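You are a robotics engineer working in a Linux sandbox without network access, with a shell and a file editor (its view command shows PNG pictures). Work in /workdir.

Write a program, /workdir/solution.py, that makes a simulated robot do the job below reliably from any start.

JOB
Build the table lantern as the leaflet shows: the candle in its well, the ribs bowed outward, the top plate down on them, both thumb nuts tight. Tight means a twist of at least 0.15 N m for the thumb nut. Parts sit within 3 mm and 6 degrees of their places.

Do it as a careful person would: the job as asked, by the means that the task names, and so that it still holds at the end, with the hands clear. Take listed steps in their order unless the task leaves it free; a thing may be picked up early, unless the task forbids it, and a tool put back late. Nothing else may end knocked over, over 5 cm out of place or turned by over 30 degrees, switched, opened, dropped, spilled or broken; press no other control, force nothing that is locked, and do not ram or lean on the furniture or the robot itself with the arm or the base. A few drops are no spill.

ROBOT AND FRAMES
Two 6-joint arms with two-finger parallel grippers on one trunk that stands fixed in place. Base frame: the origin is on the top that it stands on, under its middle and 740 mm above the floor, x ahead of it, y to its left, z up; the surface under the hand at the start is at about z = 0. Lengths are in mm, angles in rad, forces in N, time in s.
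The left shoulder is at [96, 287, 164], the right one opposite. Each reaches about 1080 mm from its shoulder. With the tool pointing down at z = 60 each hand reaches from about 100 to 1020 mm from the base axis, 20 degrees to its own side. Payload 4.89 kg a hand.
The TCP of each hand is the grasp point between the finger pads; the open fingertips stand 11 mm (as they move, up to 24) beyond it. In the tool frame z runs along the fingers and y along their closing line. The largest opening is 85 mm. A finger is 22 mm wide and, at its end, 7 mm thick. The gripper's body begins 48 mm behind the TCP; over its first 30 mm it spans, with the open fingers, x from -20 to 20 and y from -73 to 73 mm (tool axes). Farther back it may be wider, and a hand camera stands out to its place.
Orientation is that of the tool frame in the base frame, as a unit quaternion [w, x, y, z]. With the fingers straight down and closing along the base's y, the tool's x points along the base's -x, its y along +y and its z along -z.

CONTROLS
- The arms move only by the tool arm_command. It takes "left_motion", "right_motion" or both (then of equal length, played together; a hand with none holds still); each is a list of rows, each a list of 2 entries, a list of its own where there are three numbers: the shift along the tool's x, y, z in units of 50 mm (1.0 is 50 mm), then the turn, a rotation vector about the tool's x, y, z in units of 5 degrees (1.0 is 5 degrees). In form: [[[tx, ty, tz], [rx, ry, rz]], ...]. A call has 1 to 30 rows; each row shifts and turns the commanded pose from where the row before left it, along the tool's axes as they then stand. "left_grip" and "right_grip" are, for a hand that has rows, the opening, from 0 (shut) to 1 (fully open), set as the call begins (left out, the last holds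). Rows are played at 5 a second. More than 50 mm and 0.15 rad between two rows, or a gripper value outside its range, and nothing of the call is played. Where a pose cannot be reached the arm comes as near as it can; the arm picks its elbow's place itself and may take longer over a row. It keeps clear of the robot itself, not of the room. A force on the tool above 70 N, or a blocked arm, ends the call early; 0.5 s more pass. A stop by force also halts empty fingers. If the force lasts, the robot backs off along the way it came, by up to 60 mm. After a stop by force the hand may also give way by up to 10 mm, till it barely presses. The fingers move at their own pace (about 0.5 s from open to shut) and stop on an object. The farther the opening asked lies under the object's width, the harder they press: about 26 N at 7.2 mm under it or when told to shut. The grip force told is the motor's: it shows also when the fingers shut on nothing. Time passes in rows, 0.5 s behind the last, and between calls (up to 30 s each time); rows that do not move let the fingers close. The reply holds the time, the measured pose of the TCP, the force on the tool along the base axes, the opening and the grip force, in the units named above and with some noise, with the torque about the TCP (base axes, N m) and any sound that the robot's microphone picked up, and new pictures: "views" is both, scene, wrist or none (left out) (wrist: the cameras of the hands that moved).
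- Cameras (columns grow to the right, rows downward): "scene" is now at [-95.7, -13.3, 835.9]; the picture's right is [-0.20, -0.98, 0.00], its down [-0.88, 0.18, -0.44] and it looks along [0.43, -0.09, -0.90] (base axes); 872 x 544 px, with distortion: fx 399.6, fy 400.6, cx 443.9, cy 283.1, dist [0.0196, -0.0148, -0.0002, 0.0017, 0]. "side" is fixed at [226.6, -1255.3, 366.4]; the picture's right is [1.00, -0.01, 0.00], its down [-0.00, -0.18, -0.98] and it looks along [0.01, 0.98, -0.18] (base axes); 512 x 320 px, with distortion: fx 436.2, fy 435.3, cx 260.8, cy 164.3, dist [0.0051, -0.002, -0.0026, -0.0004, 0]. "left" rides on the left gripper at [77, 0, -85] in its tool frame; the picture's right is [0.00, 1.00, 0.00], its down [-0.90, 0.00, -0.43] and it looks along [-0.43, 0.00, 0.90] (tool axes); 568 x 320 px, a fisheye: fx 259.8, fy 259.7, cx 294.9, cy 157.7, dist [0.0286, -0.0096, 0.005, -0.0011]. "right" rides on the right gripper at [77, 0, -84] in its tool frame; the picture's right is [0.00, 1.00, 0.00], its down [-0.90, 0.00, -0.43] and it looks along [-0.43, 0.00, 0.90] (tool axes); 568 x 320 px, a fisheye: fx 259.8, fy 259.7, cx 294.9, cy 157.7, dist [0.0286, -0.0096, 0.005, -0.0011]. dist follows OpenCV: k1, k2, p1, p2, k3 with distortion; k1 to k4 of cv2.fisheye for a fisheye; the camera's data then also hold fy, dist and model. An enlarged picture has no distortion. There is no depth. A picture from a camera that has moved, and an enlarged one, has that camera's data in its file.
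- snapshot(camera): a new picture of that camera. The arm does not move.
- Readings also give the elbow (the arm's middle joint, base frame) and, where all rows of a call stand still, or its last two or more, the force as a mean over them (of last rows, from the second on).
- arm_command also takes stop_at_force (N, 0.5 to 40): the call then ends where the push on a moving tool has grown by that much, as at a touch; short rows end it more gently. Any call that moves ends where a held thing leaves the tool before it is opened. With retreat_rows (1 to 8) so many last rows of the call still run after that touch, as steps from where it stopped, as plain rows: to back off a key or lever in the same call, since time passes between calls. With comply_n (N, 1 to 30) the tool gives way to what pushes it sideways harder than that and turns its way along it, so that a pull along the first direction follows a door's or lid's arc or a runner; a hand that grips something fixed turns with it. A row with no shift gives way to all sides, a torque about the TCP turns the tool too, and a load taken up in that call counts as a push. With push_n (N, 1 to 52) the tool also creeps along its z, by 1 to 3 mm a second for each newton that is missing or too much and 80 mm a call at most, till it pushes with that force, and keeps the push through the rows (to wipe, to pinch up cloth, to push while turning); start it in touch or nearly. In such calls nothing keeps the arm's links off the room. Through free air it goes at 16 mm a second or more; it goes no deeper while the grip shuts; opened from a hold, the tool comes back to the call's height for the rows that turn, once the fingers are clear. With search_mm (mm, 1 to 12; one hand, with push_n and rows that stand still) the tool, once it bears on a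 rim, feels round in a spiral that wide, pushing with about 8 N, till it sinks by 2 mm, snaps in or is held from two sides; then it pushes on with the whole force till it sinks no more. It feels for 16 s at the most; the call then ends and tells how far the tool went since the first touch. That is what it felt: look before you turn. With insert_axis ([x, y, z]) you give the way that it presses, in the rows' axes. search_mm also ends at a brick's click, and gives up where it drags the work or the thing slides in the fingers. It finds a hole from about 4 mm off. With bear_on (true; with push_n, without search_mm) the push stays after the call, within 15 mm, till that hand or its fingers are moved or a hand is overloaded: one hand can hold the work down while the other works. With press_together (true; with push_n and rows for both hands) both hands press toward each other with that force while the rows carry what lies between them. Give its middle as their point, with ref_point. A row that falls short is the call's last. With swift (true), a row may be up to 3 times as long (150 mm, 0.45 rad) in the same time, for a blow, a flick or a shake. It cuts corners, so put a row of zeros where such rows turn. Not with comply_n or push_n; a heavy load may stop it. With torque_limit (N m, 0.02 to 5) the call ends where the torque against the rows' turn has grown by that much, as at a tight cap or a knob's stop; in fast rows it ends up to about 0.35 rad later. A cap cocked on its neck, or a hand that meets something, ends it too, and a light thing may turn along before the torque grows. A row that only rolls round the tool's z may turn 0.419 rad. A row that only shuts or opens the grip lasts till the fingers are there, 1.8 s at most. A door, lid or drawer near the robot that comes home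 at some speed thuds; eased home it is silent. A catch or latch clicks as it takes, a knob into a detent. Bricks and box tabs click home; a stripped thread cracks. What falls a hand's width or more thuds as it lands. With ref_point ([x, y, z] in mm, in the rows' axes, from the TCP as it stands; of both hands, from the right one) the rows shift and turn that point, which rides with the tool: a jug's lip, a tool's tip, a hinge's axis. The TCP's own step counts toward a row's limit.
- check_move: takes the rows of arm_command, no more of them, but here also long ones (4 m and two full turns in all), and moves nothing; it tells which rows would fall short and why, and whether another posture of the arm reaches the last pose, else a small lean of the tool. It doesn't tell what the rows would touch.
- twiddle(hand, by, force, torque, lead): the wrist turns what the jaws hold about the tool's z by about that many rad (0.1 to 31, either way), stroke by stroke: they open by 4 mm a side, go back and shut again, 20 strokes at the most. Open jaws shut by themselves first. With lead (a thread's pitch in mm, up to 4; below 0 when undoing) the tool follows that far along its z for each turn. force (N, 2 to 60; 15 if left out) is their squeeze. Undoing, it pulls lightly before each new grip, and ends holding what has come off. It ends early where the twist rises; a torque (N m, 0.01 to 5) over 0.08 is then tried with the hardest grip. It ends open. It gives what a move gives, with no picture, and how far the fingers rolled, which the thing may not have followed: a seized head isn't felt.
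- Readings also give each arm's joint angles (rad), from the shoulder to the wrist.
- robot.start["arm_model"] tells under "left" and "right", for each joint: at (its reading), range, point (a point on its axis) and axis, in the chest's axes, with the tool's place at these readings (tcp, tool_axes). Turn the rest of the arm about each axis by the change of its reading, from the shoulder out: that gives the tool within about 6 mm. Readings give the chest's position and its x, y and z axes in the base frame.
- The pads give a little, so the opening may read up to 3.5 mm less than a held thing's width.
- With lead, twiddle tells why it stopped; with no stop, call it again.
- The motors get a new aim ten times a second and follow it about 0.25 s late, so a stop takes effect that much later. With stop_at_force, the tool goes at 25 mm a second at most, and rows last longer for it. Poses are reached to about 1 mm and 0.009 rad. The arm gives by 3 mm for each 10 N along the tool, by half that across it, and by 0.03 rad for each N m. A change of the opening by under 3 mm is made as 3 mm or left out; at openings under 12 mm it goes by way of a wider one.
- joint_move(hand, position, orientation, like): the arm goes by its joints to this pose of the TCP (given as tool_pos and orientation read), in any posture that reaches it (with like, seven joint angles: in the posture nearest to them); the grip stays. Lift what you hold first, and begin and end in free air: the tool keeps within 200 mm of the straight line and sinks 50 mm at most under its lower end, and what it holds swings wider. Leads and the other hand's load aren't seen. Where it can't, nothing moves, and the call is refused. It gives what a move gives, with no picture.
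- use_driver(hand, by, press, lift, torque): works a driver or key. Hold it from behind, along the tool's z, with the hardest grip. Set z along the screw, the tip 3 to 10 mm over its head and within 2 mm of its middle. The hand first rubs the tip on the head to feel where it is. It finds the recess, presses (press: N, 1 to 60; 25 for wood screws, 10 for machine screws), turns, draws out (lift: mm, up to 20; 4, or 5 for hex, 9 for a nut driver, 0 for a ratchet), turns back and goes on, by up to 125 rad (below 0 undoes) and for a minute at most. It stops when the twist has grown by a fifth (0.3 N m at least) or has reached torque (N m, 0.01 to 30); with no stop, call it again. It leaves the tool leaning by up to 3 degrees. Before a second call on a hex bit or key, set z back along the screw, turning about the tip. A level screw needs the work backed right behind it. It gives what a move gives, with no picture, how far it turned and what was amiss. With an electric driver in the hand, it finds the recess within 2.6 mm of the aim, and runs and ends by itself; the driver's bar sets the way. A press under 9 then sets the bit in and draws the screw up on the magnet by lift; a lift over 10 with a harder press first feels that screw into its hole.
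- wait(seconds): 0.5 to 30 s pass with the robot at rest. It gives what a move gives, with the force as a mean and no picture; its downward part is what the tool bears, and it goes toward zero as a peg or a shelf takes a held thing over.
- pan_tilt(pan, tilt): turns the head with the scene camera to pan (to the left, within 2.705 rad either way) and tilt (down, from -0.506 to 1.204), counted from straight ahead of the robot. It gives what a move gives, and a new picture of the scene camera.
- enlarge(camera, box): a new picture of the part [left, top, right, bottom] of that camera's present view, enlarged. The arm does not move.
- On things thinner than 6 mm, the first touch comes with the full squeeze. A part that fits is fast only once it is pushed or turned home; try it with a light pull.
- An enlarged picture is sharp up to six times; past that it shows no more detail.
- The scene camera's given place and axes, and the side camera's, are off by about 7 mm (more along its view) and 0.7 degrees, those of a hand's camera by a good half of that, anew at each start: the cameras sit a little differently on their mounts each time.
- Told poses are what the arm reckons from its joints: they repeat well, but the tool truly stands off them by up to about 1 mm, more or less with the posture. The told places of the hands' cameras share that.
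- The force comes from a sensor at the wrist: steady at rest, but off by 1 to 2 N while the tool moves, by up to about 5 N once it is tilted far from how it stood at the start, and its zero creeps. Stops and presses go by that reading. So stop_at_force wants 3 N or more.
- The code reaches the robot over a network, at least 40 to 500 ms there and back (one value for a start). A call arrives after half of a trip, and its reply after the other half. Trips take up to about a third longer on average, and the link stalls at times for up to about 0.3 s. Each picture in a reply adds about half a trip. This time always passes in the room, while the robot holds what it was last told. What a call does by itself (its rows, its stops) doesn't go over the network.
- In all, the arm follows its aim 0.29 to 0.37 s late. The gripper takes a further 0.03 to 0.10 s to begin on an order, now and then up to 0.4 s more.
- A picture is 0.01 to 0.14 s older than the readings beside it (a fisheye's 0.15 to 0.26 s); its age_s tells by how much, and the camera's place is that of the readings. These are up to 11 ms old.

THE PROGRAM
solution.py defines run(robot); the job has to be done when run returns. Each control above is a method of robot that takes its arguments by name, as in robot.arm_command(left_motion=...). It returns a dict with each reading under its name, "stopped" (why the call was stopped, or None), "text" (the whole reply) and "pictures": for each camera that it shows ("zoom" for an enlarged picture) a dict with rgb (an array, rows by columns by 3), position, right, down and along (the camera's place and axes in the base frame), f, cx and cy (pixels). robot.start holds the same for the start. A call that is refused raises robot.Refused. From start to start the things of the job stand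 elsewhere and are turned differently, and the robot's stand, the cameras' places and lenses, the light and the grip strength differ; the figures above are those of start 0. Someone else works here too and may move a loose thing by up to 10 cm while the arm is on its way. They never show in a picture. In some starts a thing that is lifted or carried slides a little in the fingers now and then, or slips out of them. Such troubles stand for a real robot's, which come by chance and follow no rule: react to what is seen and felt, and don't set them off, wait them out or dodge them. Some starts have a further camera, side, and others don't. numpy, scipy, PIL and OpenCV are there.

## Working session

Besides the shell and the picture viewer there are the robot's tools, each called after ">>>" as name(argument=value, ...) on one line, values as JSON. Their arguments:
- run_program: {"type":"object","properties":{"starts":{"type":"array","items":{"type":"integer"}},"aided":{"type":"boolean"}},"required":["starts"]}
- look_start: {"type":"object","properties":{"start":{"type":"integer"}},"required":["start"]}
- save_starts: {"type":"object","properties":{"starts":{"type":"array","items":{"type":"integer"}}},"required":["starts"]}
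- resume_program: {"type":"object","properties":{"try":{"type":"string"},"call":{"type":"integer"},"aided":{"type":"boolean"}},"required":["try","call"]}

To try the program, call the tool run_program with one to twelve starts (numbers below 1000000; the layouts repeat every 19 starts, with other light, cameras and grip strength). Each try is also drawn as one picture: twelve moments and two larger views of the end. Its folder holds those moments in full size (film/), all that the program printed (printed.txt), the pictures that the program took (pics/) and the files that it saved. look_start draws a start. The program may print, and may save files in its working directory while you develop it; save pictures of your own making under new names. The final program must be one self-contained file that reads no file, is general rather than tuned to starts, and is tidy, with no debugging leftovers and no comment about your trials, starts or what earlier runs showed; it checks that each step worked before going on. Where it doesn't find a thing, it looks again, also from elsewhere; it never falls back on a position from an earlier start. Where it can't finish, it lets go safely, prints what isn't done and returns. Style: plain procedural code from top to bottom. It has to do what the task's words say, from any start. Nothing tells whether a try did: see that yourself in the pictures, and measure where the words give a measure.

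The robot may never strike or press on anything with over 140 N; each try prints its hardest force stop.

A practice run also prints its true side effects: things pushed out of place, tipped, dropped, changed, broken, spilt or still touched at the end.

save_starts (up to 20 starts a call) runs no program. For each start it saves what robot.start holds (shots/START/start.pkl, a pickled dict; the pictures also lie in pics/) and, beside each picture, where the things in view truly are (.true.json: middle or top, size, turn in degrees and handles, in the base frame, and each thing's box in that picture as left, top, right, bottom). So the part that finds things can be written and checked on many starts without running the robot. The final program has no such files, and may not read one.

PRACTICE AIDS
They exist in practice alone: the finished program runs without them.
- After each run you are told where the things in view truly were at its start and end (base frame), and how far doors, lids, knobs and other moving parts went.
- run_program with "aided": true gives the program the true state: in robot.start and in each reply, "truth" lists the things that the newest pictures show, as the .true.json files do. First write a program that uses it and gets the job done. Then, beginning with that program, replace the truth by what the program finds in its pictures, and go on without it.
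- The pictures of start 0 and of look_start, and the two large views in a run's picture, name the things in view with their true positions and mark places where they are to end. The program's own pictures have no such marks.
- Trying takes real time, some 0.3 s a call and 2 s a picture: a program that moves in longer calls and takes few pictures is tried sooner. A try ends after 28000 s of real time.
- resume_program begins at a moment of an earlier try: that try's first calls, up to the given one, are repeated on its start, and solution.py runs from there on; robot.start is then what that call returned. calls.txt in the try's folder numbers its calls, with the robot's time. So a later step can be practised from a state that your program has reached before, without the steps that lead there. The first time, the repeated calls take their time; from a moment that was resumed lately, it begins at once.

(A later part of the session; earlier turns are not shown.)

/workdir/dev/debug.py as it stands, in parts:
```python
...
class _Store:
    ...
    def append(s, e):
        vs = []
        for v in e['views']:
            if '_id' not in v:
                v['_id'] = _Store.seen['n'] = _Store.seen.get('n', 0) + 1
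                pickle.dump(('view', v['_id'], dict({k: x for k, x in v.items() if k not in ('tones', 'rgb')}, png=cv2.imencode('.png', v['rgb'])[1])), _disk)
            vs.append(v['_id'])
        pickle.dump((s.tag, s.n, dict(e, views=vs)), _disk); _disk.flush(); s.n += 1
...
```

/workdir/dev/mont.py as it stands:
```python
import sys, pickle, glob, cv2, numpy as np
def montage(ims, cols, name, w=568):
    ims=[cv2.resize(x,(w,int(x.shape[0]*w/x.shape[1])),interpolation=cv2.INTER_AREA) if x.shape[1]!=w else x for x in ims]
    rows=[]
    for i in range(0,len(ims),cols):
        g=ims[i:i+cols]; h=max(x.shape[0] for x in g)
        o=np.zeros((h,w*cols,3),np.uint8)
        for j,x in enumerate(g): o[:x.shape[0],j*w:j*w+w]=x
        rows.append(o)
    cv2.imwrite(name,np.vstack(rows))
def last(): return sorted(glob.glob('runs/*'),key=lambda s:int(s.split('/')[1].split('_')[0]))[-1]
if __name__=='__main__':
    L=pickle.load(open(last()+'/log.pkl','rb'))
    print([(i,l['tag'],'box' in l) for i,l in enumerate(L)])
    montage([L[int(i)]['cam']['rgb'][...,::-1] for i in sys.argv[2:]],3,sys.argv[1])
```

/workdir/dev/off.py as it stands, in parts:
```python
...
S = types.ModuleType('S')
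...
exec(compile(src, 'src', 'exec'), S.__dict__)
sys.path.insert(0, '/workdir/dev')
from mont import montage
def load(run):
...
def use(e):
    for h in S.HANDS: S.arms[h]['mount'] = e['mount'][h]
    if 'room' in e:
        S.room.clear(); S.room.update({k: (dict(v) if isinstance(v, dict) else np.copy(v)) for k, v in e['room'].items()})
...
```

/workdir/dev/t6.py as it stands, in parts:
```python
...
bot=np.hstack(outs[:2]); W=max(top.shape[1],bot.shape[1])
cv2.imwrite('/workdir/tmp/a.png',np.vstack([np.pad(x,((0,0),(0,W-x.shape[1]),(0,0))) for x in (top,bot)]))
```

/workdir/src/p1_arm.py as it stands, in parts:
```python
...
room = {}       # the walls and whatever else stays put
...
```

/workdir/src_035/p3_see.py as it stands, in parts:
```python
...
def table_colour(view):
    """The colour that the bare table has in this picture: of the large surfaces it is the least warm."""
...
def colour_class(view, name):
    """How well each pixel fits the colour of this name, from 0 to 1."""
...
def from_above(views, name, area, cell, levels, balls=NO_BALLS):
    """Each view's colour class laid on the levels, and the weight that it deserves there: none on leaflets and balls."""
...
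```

>>> run_program(starts=[131,143,144,145,146,147,148,149,150,151,169,188], aided=true)

```text
start 131: the program ran to its end; ended at 621 s after 258 calls; force stops 0; side effects: none; picture: runs/043_start131/film.png
truly, at the start (base frame, mm): lantern base middle [207.0, 102.0, 78.0], turned -168.0 degrees; electric candle middle [276.0, 358.0, 35.0], turned 29.0 degrees; lantern rib middle [220.0, 227.0, 75.0], turned 90.0 degrees; lantern rib middle [265.0, 227.0, 75.0], turned 90.0 degrees; lantern rib middle [310.0, 227.0, 75.0], turned 90.0 degrees; lantern rib middle [220.0, -127.0, 75.0], turned -90.0 degrees; lantern rib middle [265.0, -127.0, 75.0], turned -90.0 degrees; lantern rib middle [310.0, -127.0, 75.0], turned -90.0 degrees; top plate middle [274.0, -270.0, 24.0], turned 96.0 degrees; thumb nut middle [67.0, 127.0, 8.0], turned -50.0 degrees; thumb nut middle [274.0, 432.0, 8.0], turned -92.0 degrees; leaflet middle [513.0, 69.0, 133.0], turned -88.0 degrees
truly, at the end (base frame, mm): lantern base middle [207.0, 102.0, 78.0], turned -168.0 degrees; electric candle middle [276.0, 358.0, 35.0], turned 29.0 degrees; lantern rib middle [220.0, 227.0, 75.0], turned 90.0 degrees; lantern rib middle [265.0, 227.0, 75.0], turned 90.0 degrees; lantern rib middle [310.0, 227.0, 75.0], turned 90.0 degrees; lantern rib middle [220.0, -127.0, 75.0], turned -90.0 degrees; lantern rib middle [265.0, -127.0, 75.0], turned -90.0 degrees; lantern rib middle [310.0, -127.0, 75.0], turned -90.0 degrees; top plate middle [274.0, -270.0, 24.0], turned 96.0 degrees; thumb nut middle [67.0, 127.0, 8.0], turned -50.0 degrees; thumb nut middle [274.0, 432.0, 8.0], turned -92.0 degrees; leaflet middle [513.0, 69.0, 133.0], turned -88.0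 degrees
the right hand cannot look at the base
the right hand cannot look at the base
the right hand cannot look at the base
cannot find every rib
cannot find every rib
cannot find every rib

start 143: the program ran to its end; ended at 48 s after 37 calls; force stops 0; side effects: none; picture: runs/043_start143/film.png
truly, at the start (base frame, mm): lantern base middle [312.0, 136.0, 78.0], turned -127.0 degrees; electric candle middle [163.0, 310.0, 35.0], turned -127.0 degrees; lantern rib middle [320.0, 277.0, 75.0], turned 90.0 degrees; lantern rib middle [365.0, 277.0, 75.0], turned 90.0 degrees; lantern rib middle [410.0, 277.0, 75.0], turned 90.0 degrees; lantern rib middle [320.0, -77.0, 75.0], turned -90.0 degrees; lantern rib middle [365.0, -77.0, 75.0], turned -90.0 degrees; lantern rib middle [410.0, -77.0, 75.0], turned -90.0 degrees; top plate middle [492.0, -260.0, 24.0], turned -54.0 degrees; thumb nut middle [450.0, 325.0, 8.0], turned -39.0 degrees; thumb nut middle [476.0, 460.0, 8.0], turned 116.0 degrees; axle cap middle [390.0, -420.0, 9.0], turned -90.0 degrees; green gear middle [405.0, -505.0, 10.0], turned 180.0 degrees; axle cap middle [330.0, -425.0, 9.0], turned -90.0 degrees; leaflet middle [631.0, 116.0, 133.0], turned -89.0 degrees
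truly, at the end (base frame, mm): lantern base middle [312.0, 136.0, 78.0], turned -127.0 degrees; electric candle middle [163.0, 310.0, 35.0], turned -127.0 degrees; lantern rib middle [320.0, 277.0, 75.0], turned 90.0 degrees; lantern rib middle [365.0, 277.0, 75.0], turned 90.0 degrees; lantern rib middle [410.0, 277.0, 75.0], turned 90.0 degrees; lantern rib middle [320.0, -77.0, 75.0], turned -90.0 degrees; lantern rib middle [365.0, -77.0, 75.0], turned -90.0 degrees; lantern rib middle [410.0, -77.0, 75.0], turned -90.0 degrees; top plate middle [492.0, -260.0, 24.0], turned -54.0 degrees; thumb nut middle [450.0, 325.0, 8.0], turned -39.0 degrees; thumb nut middle [476.0, 460.0, 8.0], turned 116.0 degrees; leaflet middle [631.0, 116.0, 133.0], turned -89.0 degrees

start 144: the program ran to its end; ended at 56 s after 39 calls; force stops 0; side effects: none; picture: runs/043_start144/film.png
truly, at the start (base frame, mm): lantern base middle [267.0, -38.0, 78.0], turned -178.0 degrees; electric candle middle [369.0, 345.0, 35.0], turned -168.0 degrees; lantern rib middle [320.0, 176.0, 75.0], turned 90.0 degrees; lantern rib middle [365.0, 176.0, 75.0], turned 90.0 degrees; lantern rib middle [410.0, 176.0, 75.0], turned 90.0 degrees; lantern rib middle [320.0, -177.0, 75.0], turned -90.0 degrees; lantern rib middle [365.0, -177.0, 75.0], turned -90.0 degrees; lantern rib middle [410.0, -177.0, 75.0], turned -90.0 degrees; top plate middle [419.0, -396.0, 24.0], turned 21.0 degrees; thumb nut middle [224.0, 262.0, 8.0], turned -121.0 degrees; thumb nut middle [473.0, 289.0, 8.0], turned -146.0 degrees; leaflet middle [572.0, 11.0, 133.0], turned -98.0 degrees; axle cap middle [390.0, -520.0, 9.0], turned -90.0 degrees
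truly, at the end (base frame, mm): lantern base middle [267.0, -38.0, 78.0], turned -178.0 degrees; electric candle middle [369.0, 345.0, 35.0], turned -168.0 degrees; lantern rib middle [320.0, 176.0, 75.0], turned 90.0 degrees; lantern rib middle [365.0, 176.0, 75.0], turned 90.0 degrees; lantern rib middle [410.0, 176.0, 75.0], turned 90.0 degrees; lantern rib middle [320.0, -177.0, 75.0], turned -90.0 degrees; lantern rib middle [365.0, -177.0, 75.0], turned -90.0 degrees; lantern rib middle [410.0, -177.0, 75.0], turned -90.0 degrees; top plate middle [419.0, -396.0, 24.0], turned 21.0 degrees; thumb nut middle [224.0, 262.0, 8.0], turned -121.0 degrees; thumb nut middle [473.0, 289.0, 8.0], turned -146.0 degrees; leaflet middle [572.0, 11.0, 133.0], turned -98.0 degrees

start 145: the program ran to its end; ended at 69 s after 39 calls; force stops 0; side effects: none; picture: runs/043_start145/film.png
truly, at the start (base frame, mm): lantern base middle [362.0, 39.0, 78.0], turned 77.0 degrees; electric candle middle [402.0, 328.0, 35.0], turned -179.0 degrees; lantern rib middle [320.0, 176.0, 75.0], turned 90.0 degrees; lantern rib middle [365.0, 176.0, 75.0], turned 90.0 degrees; lantern rib middle [410.0, 176.0, 75.0], turned 90.0 degrees; lantern rib middle [320.0, -177.0, 75.0], turned -90.0 degrees; lantern rib middle [365.0, -177.0, 75.0], turned -90.0 degrees; lantern rib middle [410.0, -177.0, 75.0], turned -90.0 degrees; top plate middle [423.0, -343.0, 24.0], turned -175.0 degrees; thumb nut middle [371.0, 268.0, 8.0], turned -74.0 degrees; thumb nut middle [124.0, 280.0, 8.0], turned 96.0 degrees; leaflet middle [609.0, 71.0, 133.0], turned -95.0 degrees
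truly, at the end (base frame, mm): lantern base middle [362.0, 39.0, 78.0], turned 77.0 degrees; electric candle middle [402.0, 328.0, 35.0], turned -179.0 degrees; lantern rib middle [320.0, 176.0, 75.0], turned 90.0 degrees; lantern rib middle [365.0, 176.0, 75.0], turned 90.0 degrees; lantern rib middle [410.0, 176.0, 75.0], turned 90.0 degrees; lantern rib middle [320.0, -177.0, 75.0], turned -90.0 degrees; lantern rib middle [365.0, -177.0, 75.0], turned -90.0 degrees; lantern rib middle [410.0, -177.0, 75.0], turned -90.0 degrees; top plate middle [423.0, -343.0, 24.0], turned -175.0 degrees; thumb nut middle [371.0, 268.0, 8.0], turned -74.0 degrees; thumb nut middle [124.0, 280.0, 8.0], turned 96.0 degrees; leaflet middle [609.0, 71.0, 133.0], turned -95.0 degrees

start 146: the program ran to its end; ended at 64 s after 40 calls; force stops 0; side effects: none; picture: runs/043_start146/film.png
truly, at the start (base frame, mm): lantern base middle [354.0, -83.0, 78.0], turned 119.0 degrees; electric candle middle [383.0, 262.0, 35.0], turned -64.0 degrees; lantern rib middle [270.0, 127.0, 75.0], turned 90.0 degrees; lantern rib middle [315.0, 127.0, 75.0], turned 90.0 degrees; lantern rib middle [360.0, 127.0, 75.0], turned 90.0 degrees; lantern rib middle [270.0, -227.0, 75.0], turned -90.0 degrees; lantern rib middle [315.0, -227.0, 75.0], turned -90.0 degrees; lantern rib middle [360.0, -227.0, 75.0], turned -90.0 degrees; top plate middle [290.0, -418.0, 24.0], turned -25.0 degrees; thumb nut middle [192.0, 227.0, 8.0], turned 146.0 degrees; thumb nut middle [335.0, 58.0, 8.0], turned -155.0 degrees; leaflet middle [579.0, -50.0, 133.0], turned -90.0 degrees; axle cap middle [340.0, -570.0, 9.0], turned -90.0 degrees
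truly, at the end (base frame, mm): lantern base middle [354.0, -83.0, 78.0], turned 119.0 degrees; electric candle middle [383.0, 262.0, 35.0], turned -64.0 degrees; lantern rib middle [270.0, 127.0, 75.0], turned 90.0 degrees; lantern rib middle [315.0, 127.0, 75.0], turned 90.0 degrees; lantern rib middle [360.0, 127.0, 75.0], turned 90.0 degrees; lantern rib middle [270.0, -227.0, 75.0], turned -90.0 degrees; lantern rib middle [315.0, -227.0, 75.0], turned -90.0 degrees; lantern rib middle [360.0, -227.0, 75.0], turned -90.0 degrees; top plate middle [290.0, -418.0, 24.0], turned -25.0 degrees; thumb nut middle [192.0, 227.0, 8.0], turned 146.0 degrees; thumb nut middle [335.0, 58.0, 8.0], turned -155.0 degrees

start 147: the program ran to its end; ended at 79 s after 41 calls; force stops 0; side effects: none; picture: runs/043_start147/film.png
truly, at the start (base frame, mm): lantern base middle [211.0, 127.0, 78.0], turned 54.0 degrees; electric candle middle [87.0, 276.0, 35.0], turned -87.0 degrees; lantern rib middle [220.0, 327.0, 75.0], turned 90.0 degrees; lantern rib middle [265.0, 327.0, 75.0], turned 90.0 degrees; lantern rib middle [310.0, 327.0, 75.0], turned 90.0 degrees; lantern rib middle [220.0, -27.0, 75.0], turned -90.0 degrees; lantern rib middle [265.0, -27.0, 75.0], turned -90.0 degrees; lantern rib middle [310.0, -27.0, 75.0], turned -90.0 degrees; top plate middle [230.0, -170.0, 24.0], turned -96.0 degrees; thumb nut middle [151.0, 337.0, 8.0], turned 15.0 degrees; thumb nut middle [361.0, 351.0, 8.0], turned -116.0 degrees; axle cap middle [290.0, -370.0, 9.0], turned -90.0 degrees; green gear middle [305.0, -455.0, 10.0], turned 180.0 degrees; leaflet middle [529.0, 150.0, 133.0], turned -90.0 degrees; axle cap middle [230.0, -375.0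, 9.0], turned -90.0 degrees; leaflet middle [529.0, -650.0, 133.0], turned -90.0 degrees
truly, at the end (base frame, mm): lantern base middle [211.0, 127.0, 78.0], turned 54.0 degrees; electric candle middle [87.0, 276.0, 35.0], turned -87.0 degrees; lantern rib middle [220.0, 327.0, 75.0], turned 90.0 degrees; lantern rib middle [265.0, 327.0, 75.0], turned 90.0 degrees; lantern rib middle [310.0, 327.0, 75.0], turned 90.0 degrees; lantern rib middle [220.0, -27.0, 75.0], turned -90.0 degrees; lantern rib middle [265.0, -27.0, 75.0], turned -90.0 degrees; lantern rib middle [310.0, -27.0, 75.0], turned -90.0 degrees; top plate middle [230.0, -170.0, 24.0], turned -96.0 degrees; thumb nut middle [151.0, 337.0, 8.0], turned 15.0 degrees; thumb nut middle [361.0, 351.0, 8.0], turned -116.0 degrees; leaflet middle [529.0, 150.0, 133.0], turned -90.0 degrees

start 148: the program ran to its end; ended at 64 s after 37 calls; force stops 0; side effects: none; picture: runs/043_start148/film.png
truly, at the start (base frame, mm): lantern base middle [288.0, 65.0, 78.0], turned -80.0 degrees; electric candle middle [326.0, 463.0, 35.0], turned -47.0 degrees; lantern rib middle [320.0, 277.0, 75.0], turned 90.0 degrees; lantern rib middle [365.0, 277.0, 75.0], turned 90.0 degrees; lantern rib middle [410.0, 277.0, 75.0], turned 90.0 degrees; lantern rib middle [320.0, -77.0, 75.0], turned -90.0 degrees; lantern rib middle [365.0, -77.0, 75.0], turned -90.0 degrees; lantern rib middle [410.0, -77.0, 75.0], turned -90.0 degrees; top plate middle [299.0, -206.0, 24.0], turned 99.0 degrees; thumb nut middle [216.0, 239.0, 8.0], turned 119.0 degrees; thumb nut middle [398.0, 333.0, 8.0], turned -10.0 degrees; leaflet middle [620.0, 45.0, 133.0], turned -91.0 degrees; axle cap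 middle [390.0, -420.0, 9.0], turned -90.0 degrees; green gear middle [405.0, -505.0, 10.0], turned 180.0 degrees; axle cap middle [330.0, -425.0, 9.0], turned -90.0 degrees
truly, at the end (base frame, mm): lantern base middle [288.0, 65.0, 78.0], turned -80.0 degrees; electric candle middle [326.0, 463.0, 35.0], turned -47.0 degrees; lantern rib middle [320.0, 277.0, 75.0], turned 90.0 degrees; lantern rib middle [365.0, 277.0, 75.0], turned 90.0 degrees; lantern rib middle [410.0, 277.0, 75.0], turned 90.0 degrees; lantern rib middle [320.0, -77.0, 75.0], turned -90.0 degrees; lantern rib middle [365.0, -77.0, 75.0], turned -90.0 degrees; lantern rib middle [410.0, -77.0, 75.0], turned -90.0 degrees; top plate middle [299.0, -206.0, 24.0], turned 99.0 degrees; thumb nut middle [216.0, 239.0, 8.0], turned 119.0 degrees; thumb nut middle [398.0, 333.0, 8.0], turned -10.0 degrees; leaflet middle [620.0, 45.0, 133.0], turned -91.0 degrees

start 149: the program ran to its end; ended at 64 s after 39 calls; force stops 0; side effects: none; picture: runs/043_start149/film.png
truly, at the start (base frame, mm): lantern base middle [345.0, 123.0, 78.0], turned 119.0 degrees; electric candle middle [154.0, 214.0, 35.0], turned 117.0 degrees; lantern rib middle [270.0, 327.0, 75.0], turned 90.0 degrees; lantern rib middle [315.0, 327.0, 75.0], turned 90.0 degrees; lantern rib middle [360.0, 327.0, 75.0], turned 90.0 degrees; lantern rib middle [270.0, -27.0, 75.0], turned -90.0 degrees; lantern rib middle [315.0, -27.0, 75.0], turned -90.0 degrees; lantern rib middle [360.0, -27.0, 75.0], turned -90.0 degrees; top plate middle [337.0, -241.0, 24.0], turned 71.0 degrees; thumb nut middle [310.0, 399.0, 8.0], turned 136.0 degrees; thumb nut middle [364.0, 382.0, 8.0], turned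 -104.0 degrees; axle cap middle [340.0, -370.0, 9.0], turned -90.0 degrees; green gear middle [355.0, -455.0, 10.0], turned 180.0 degrees; axle cap middle [280.0, -375.0, 9.0], turned -90.0 degrees; blue gear middle [265.0, -460.0, 10.0], turned 110.0 degrees; leaflet middle [581.0, 161.0, 133.0], turned -91.0 degrees
truly, at the end (base frame, mm): lantern base middle [345.0, 123.0, 78.0], turned 119.0 degrees; electric candle middle [154.0, 214.0, 35.0], turned 117.0 degrees; lantern rib middle [270.0, 327.0, 75.0], turned 90.0 degrees; lantern rib middle [315.0, 327.0, 75.0], turned 90.0 degrees; lantern rib middle [360.0, 327.0, 75.0], turned 90.0 degrees; lantern rib middle [270.0, -27.0, 75.0], turned -90.0 degrees; lantern rib middle [315.0, -27.0, 75.0], turned -90.0 degrees; lantern rib middle [360.0, -27.0, 75.0], turned -90.0 degrees; top plate middle [337.0, -241.0, 24.0], turned 71.0 degrees; thumb nut middle [310.0, 399.0, 8.0], turned 136.0 degrees; thumb nut middle [364.0, 382.0, 8.0], turned -104.0 degrees; leaflet middle [581.0, 161.0, 133.0], turned -91.0 degrees

start 150: the program ran to its end; ended at 60 s after 39 calls; force stops 0; side effects: none; picture: runs/043_start150/film.png
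truly, at the start (base frame, mm): lantern base middle [207.0, 102.0, 78.0], turned -168.0 degrees; electric candle middle [276.0, 358.0, 35.0], turned 29.0 degrees; lantern rib middle [220.0, 226.0, 75.0], turned 90.0 degrees; lantern rib middle [265.0, 226.0, 75.0], turned 90.0 degrees; lantern rib middle [310.0, 226.0, 75.0], turned 90.0 degrees; lantern rib middle [220.0, -127.0, 75.0], turned -90.0 degrees; lantern rib middle [265.0, -127.0, 75.0], turned -90.0 degrees; lantern rib middle [310.0, -127.0, 75.0], turned -90.0 degrees; top plate middle [274.0, -270.0, 24.0], turned 96.0 degrees; thumb nut middle [67.0, 126.0, 8.0], turned -50.0 degrees; thumb nut middle [274.0, 432.0, 8.0], turned -92.0 degrees; leaflet middle [513.0, 69.0, 133.0], turned -88.0 degrees
truly, at the end (base frame, mm): lantern base middle [207.0, 102.0, 78.0], turned -168.0 degrees; electric candle middle [276.0, 358.0, 35.0], turned 29.0 degrees; lantern rib middle [220.0, 226.0, 75.0], turned 90.0 degrees; lantern rib middle [265.0, 226.0, 75.0], turned 90.0 degrees; lantern rib middle [310.0, 226.0, 75.0], turned 90.0 degrees; lantern rib middle [220.0, -127.0, 75.0], turned -90.0 degrees; lantern rib middle [265.0, -127.0, 75.0], turned -90.0 degrees; lantern rib middle [310.0, -127.0, 75.0], turned -90.0 degrees; top plate middle [274.0, -270.0, 24.0], turned 96.0 degrees; thumb nut middle [67.0, 126.0, 8.0], turned -50.0 degrees; thumb nut middle [274.0, 432.0, 8.0], turned -92.0 degrees; leaflet middle [513.0, 69.0, 133.0], turned -88.0 degrees

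start 151: the program ran to its end; ended at 48 s after 39 calls; force stops 0; side effects: none; picture: runs/043_start151/film.png
truly, at the start (base frame, mm): lantern base middle [251.0, -22.0, 78.0], turned -131.0 degrees; electric candle middle [105.0, 166.0, 35.0], turned -116.0 degrees; lantern rib middle [270.0, 176.0, 75.0], turned 90.0 degrees; lantern rib middle [315.0, 176.0, 75.0], turned 90.0 degrees; lantern rib middle [360.0, 176.0, 75.0], turned 90.0 degrees; lantern rib middle [270.0, -177.0, 75.0], turned -90.0 degrees; lantern rib middle [315.0, -177.0, 75.0], turned -90.0 degrees; lantern rib middle [360.0, -177.0, 75.0], turned -90.0 degrees; top plate middle [249.0, -379.0, 24.0], turned -23.0 degrees; thumb nut middle [313.0, 249.0, 8.0], turned 160.0 degrees; thumb nut middle [533.0, 270.0, 8.0], turned 39.0 degrees; leaflet middle [542.0, -4.0, 133.0], turned -89.0 degrees
truly, at the end (base frame, mm): lantern base middle [251.0, -22.0, 78.0], turned -131.0 degrees; electric candle middle [105.0, 166.0, 35.0], turned -116.0 degrees; lantern rib middle [270.0, 176.0, 75.0], turned 90.0 degrees; lantern rib middle [315.0, 176.0, 75.0], turned 90.0 degrees; lantern rib middle [360.0, 176.0, 75.0], turned 90.0 degrees; lantern rib middle [270.0, -177.0, 75.0], turned -90.0 degrees; lantern rib middle [315.0, -177.0, 75.0], turned -90.0 degrees; lantern rib middle [360.0, -177.0, 75.0], turned -90.0 degrees; top plate middle [249.0, -379.0, 24.0], turned -23.0 degrees; thumb nut middle [313.0, 249.0, 8.0], turned 160.0 degrees; thumb nut middle [533.0, 270.0, 8.0], turned 39.0 degrees; leaflet middle [542.0, -4.0, 133.0], turned -89.0 degrees

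start 169: the program ran to its end; ended at 69 s after 41 calls; force stops 0; side effects: none; picture: runs/043_start169/film.png
truly, at the start (base frame, mm): lantern base middle [207.0, 102.0, 78.0], turned -168.0 degrees; electric candle middle [276.0, 358.0, 35.0], turned 29.0 degrees; lantern rib middle [220.0, 226.0, 75.0], turned 90.0 degrees; lantern rib middle [265.0, 226.0, 75.0], turned 90.0 degrees; lantern rib middle [310.0, 226.0, 75.0], turned 90.0 degrees; lantern rib middle [220.0, -127.0, 75.0], turned -90.0 degrees; lantern rib middle [265.0, -127.0, 75.0], turned -90.0 degrees; lantern rib middle [310.0, -127.0, 75.0], turned -90.0 degrees; top plate middle [274.0, -270.0, 24.0], turned 96.0 degrees; thumb nut middle [67.0, 126.0, 8.0], turned -50.0 degrees; thumb nut middle [274.0, 432.0, 8.0], turned -92.0 degrees; leaflet middle [513.0, 69.0, 133.0], turned -88.0 degrees
truly, at the end (base frame, mm): lantern base middle [207.0, 102.0, 78.0], turned -168.0 degrees; electric candle middle [276.0, 358.0, 35.0], turned 29.0 degrees; lantern rib middle [220.0, 226.0, 75.0], turned 90.0 degrees; lantern rib middle [265.0, 226.0, 75.0], turned 90.0 degrees; lantern rib middle [310.0, 226.0, 75.0], turned 90.0 degrees; lantern rib middle [220.0, -127.0, 75.0], turned -90.0 degrees; lantern rib middle [265.0, -127.0, 75.0], turned -90.0 degrees; lantern rib middle [310.0, -127.0, 75.0], turned -90.0 degrees; top plate middle [274.0, -270.0, 24.0], turned 96.0 degrees; thumb nut middle [67.0, 126.0, 8.0], turned -50.0 degrees; thumb nut middle [274.0, 432.0, 8.0], turned -92.0 degrees; leaflet middle [513.0, 69.0, 133.0], turned -88.0 degrees

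start 188: the simulator could not run this start; take another
```

```bash
cd /workdir; grep -h "room#" runs/043_start1[45]*/log.txt runs/043_start169/log.txt | cut -c1-150; grep -h "end;" runs/043*/log.txt
cat > dev/t15.py <<'E'
import sys; sys.path.insert(0,'/workdir/dev')
from off import *
L = load('043_start131')
ims=[]
for i in (1, 2):
    e=[s for s in L['spots'] if s['kind']=='room'][i*3-2]; use(e); V=e['views']
    print(len(V), [S.table_colour(v) for v in V])
    S.room['fixed']={k:v for k,v in S.room['fixed'].items() if 'leaflet' not in k}
    maps, weights = np.hstack(list(S.from_above(V, 'table', S.TABLE, 4, [0])))
    bare=(maps*(weights>0.05)).max(0); seen=weights.max(0)>0.05
    im=np.dstack([bare*255, bare*255, np.where(seen, bare*255, 120)]).astype(np.uint8)[::-1,::-1]
    ims.append(im)
    if i==1: 
        for v in V: ims.append(np.repeat((S.colour_class(v,'table')*255).astype(np.uint8)[...,None],3,2))
montage(ims,2,'/workdir/tmp/a.png')
E
python3 dev/t15.py
```

```text
   4    3 room#0 [740. 676.] ['0', '1'] 0.89(532 112|2) 0.41(520 -660|-2) 0.39(248 4|2) 0.34(300 304|-22) 0.31(384 -264|29)
   6    9 room#1 [740. 680.] ['0', '3'] 0.88(532 112|2) 0.53(256 -204|-13) 0.46(228 144|-24) 0.41(520 -660|-2) 0.30(596 -184|28)
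  37   48 room#3 [740. 680.] ['0', '2'] 0.89(528 116|2) 0.60(356 -348|-29) 0.42(520 -660|-2) 0.38(252 -4|8) 0.33(220 -616|-18)
   4    3 room#0 [728. 576.] ['0'] 0.85(464 24|-8) 0.28(560 312|-29) 0.26(716 -328|-8) 0.24(480 -660|-29) 0.21(344 -280|13)
   8   14 room#1 [736. 576.] ['0'] 0.87(468 24|-8) 0.46(324 -436|-19) 0.44(180 -60|29) 0.30(300 300|-9) 0.29(-16 -380|-29)
  39   55 room#3 [736. 576.] ['0'] 0.87(472 28|-6) 0.49(380 -260|-13) 0.35(292 -548|-13) 0.35(176 -40|29) 0.28(564 316|-29)
   4    3 room#0 [736. 572.] ['0'] 0.88(508 76|-4) 0.37(376 -344|29) 0.37(576 372|-24) 0.35(716 -344|-4) 0.23(492 -660|-29)
   8   16 room#1 [736. 580.] ['0'] 0.90(508 76|-4) 0.43(292 -260|26) 0.36(220 160|18) 0.35(716 -344|-4) 0.33(564 376|-19)
  39   68 room#3 [736. 580.] ['0', '1'] 0.83(508 76|-4) 0.50(556 376|-18) 0.48(316 -440|-18) 0.35(256 -88|-12) 0.35(716 -336|-4)
   4    3 room#0 [688. 530.] ['0'] 0.85(472 -48|2) 0.35(536 248|-28) 0.29(544 -340|28) 0.22(680 -608|8) 0.18(672 516|-6)
   6    8 room#1 [688. 530.] ['0'] 0.88(472 -52|2) 0.54(232 -236|-6) 0.38(544 240|-29) 0.29(544 -344|28) 0.29(4 -432|-29)
  37   45 room#3 [688. 530.] ['0', '3'] 0.88(472 -52|2) 0.52(232 -268|-6) 0.42(220 -568|2) 0.38(544 240|-28) 0.29(544 -344|28)
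   4    3 room#0 [644. 716.] ['0', '1'] 0.90(424 148|0) 0.51(424 -640|-2) 0.42(192 -44|4) 0.31(508 436|-29) 0.30(496 -144|29)
   8   17 room#1 [644. 720.] ['0', '2'] 0.90(424 152|0) 0.51(72 -260|-24) 0.51(424 -640|-2) 0.44(52 208|29) 0.32(136 -556|-15)
  41   77 room#3 [644. 728.] ['0', '2'] 0.89(424 152|0) 0.59(148 -28|4) 0.52(420 -636|-2) 0.37(164 -476|-2) 0.37(412 452|-4)
   4    3 room#0 [736. 660.] ['0', '1'] 0.92(512 48|-2) 0.42(516 -660|-2) 0.32(592 612|28) 0.30(584 -244|29) 0.16(764 -488|18)
   6   11 room#1 [736. 680.] ['0', '3'] 0.92(512 48|-2) 0.53(180 -100|0) 0.49(232 196|-22) 0.42(516 -660|-2) 0.34(592 616|28)
  37   63 room#3 [736. 680.] ['0', '2'] 0.90(516 48|-2) 0.62(220 -76|2) 0.42(516 -660|-2) 0.38(248 -376|8) 0.36(264 224|-22)
   4    3 room#0 [684. 696.] ['0', '2'] 0.91(480 160|-2) 0.52(244 -28|-6) 0.52(468 -632|-2) 0.30(520 460|-18) 0.29(540 -136|28)
   8   16 room#1 [684. 708.] ['0', '3'] 0.91(480 160|-2) 0.57(248 -76|2) 0.54(220 -376|-13) 0.52(468 -636|-2) 0.36(52 340|9)
  39   63 room#3 [684. 720.] ['0', '2'] 0.87(476 160|0) 0.56(228 -372|-13) 0.52(468 -636|-2) 0.40(244 -32|-4) 0.30(520 460|-18)
   4    3 room#0 [748.   655.14] ['0', '1', '2'] 0.87(408 64|2) 0.60(632 456|0) 0.51(636 -504|8) 0.45(492 -224|29) 0.30(372 -660|-26)
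   6    8 room#1 [748.   655.14] ['0', '1', '2'] 0.87(408 64|2) 0.60(632 456|0) 0.54(632 -316|2) 0.45(168 280|-22) 0.44(124 -36|6)
  39   59 room#3 [752.   655.14] ['0', '1', '2'] 0.82(408 72|0) 0.62(636 444|-2) 0.55(632 -312|2) 0.47(188 -368|-9) 0.43(180 268|-18)
   4    2 room#0 [684. 564.] ['0'] 0.91(440 -12|2) 0.32(520 280|-29) 0.28(512 -304|29) 0.23(440 -660|-29) 0.21(676 540|-8)
   8   12 room#1 [684. 572.] ['0'] 0.94(440 -8|2) 0.45(92 64|29) 0.35(200 -516|12) 0.32(-40 336|19) 0.32(524 280|-29)
  39   48 room#3 [684. 572.] ['0'] 0.91(440 -8|2) 0.41(196 -520|9) 0.40(136 20|29) 0.32(468 292|-15) 0.28(516 -300|29)
   4    3 room#0 [636. 632.] ['0', '1'] 0.86(412 60|2) 0.45(488 -232|29) 0.34(424 -660|-2) 0.29(428 360|-13) 0.18(488 680|28)
   8   15 room#1 [636. 636.] ['0', '3'] 0.88(412 60|2) 0.54(128 -40|6) 0.47(172 268|-24) 0.45(488 -232|29) 0.43(192 -336|9)
  41   68 room#3 [636. 636.] ['0', '3'] 0.84(408 72|0) 0.49(188 -368|-9) 0.43(180 268|-18) 0.43(484 -220|29) 0.38(140 -64|8)
 258  621 end; real 756 cpu 290 MB 240
  37   48 end; real 96 cpu 18 MB 212
  39   55 end; real 96 cpu 17 MB 209
  39   68 end; real 100 cpu 18 MB 210
  40   64 end; real 82 cpu 17 MB 196
  41   77 end; real 114 cpu 18 MB 206
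  37   63 end; real 103 cpu 16 MB 209
  39   63 end; real 111 cpu 18 MB 212
  39   59 end; real 96 cpu 18 MB 212
  39   48 end; real 73 cpu 16 MB 202
  41   68 end; real 101 cpu 17 MB 201
3 [array([174., 177., 177.], dtype=float32), array([147., 154., 153.], dtype=float32), array([162., 166., 166.], dtype=float32)]
2 [array([166.5, 171. , 170. ], dtype=float32), array([148., 154., 153.], dtype=float32)]
```

View /workdir/tmp/a.png

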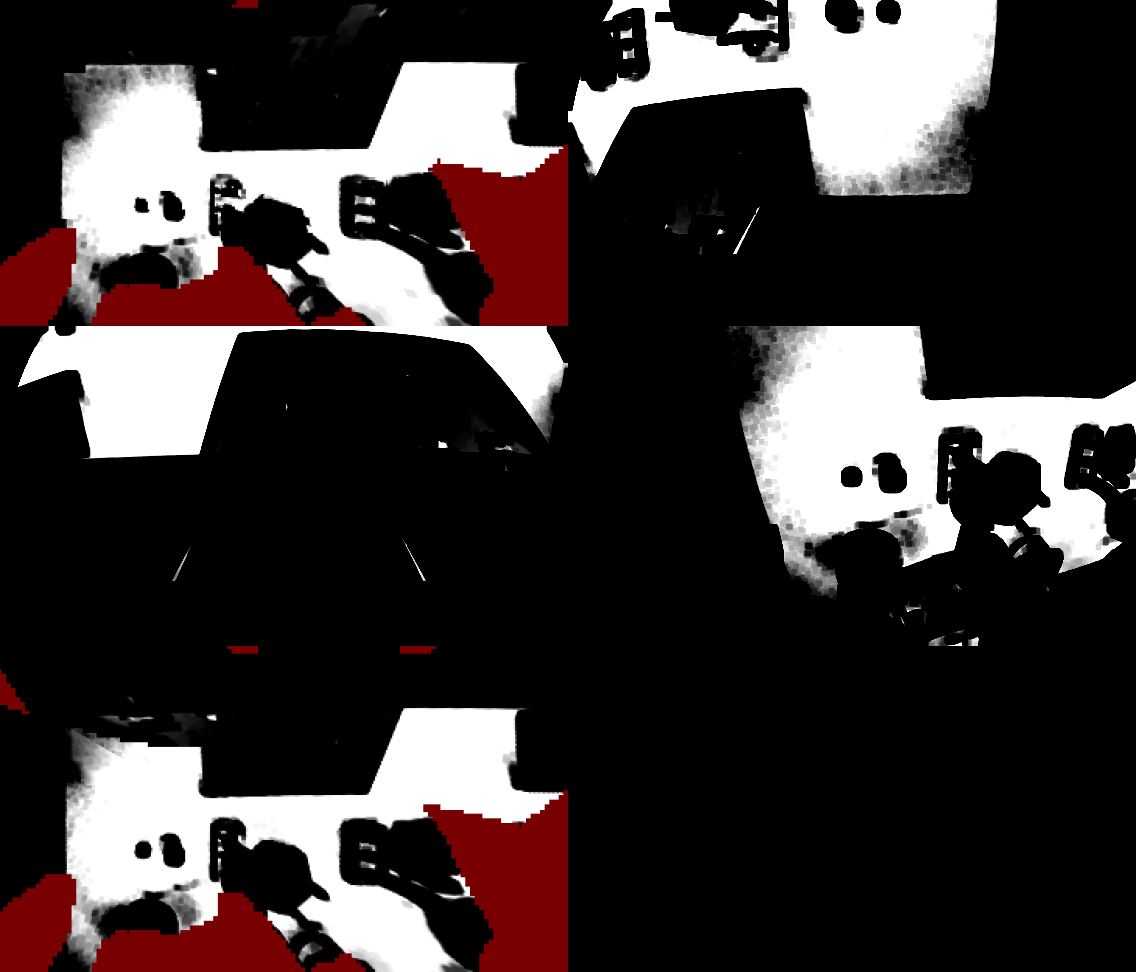

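```bash
cd /workdir; cat > dev/t15.py <<'E'
import sys; sys.path.insert(0,'/workdir/dev')
from off import *
L = load('043_start150')
ims=[]
e=[s for s in L['spots'] if s['kind']=='room'][1]; use(e); V=e['views']
print(len(V), [S.table_colour(v) for v in V])
S.room['fixed']={k:v for k,v in S.room['fixed'].items() if 'leaflet' not in k}
maps, weights = np.hstack(list(S.from_above(V, 'table', S.TABLE, 4, [0])))
bare=(maps*(weights>0.05)).max(0); seen=weights.max(0)>0.05
for v in V: ims += [v['rgb'][...,::-1], np.repeat((S.colour_class(v,'table')*255).astype(np.uint8)[...,None],3,2)]
ims.append(np.dstack([bare*255, bare*255, np.where(seen, bare*255, 120)]).astype(np.uint8)[::-1,::-1])
montage(ims,2,'/workdir/tmp/a.png', 480)
E
python3 dev/t15.py
```

```text
3 [array([177., 182., 174.], dtype=float32), array([161., 160., 154.], dtype=float32), array([181., 180., 174.], dtype=float32)]
```

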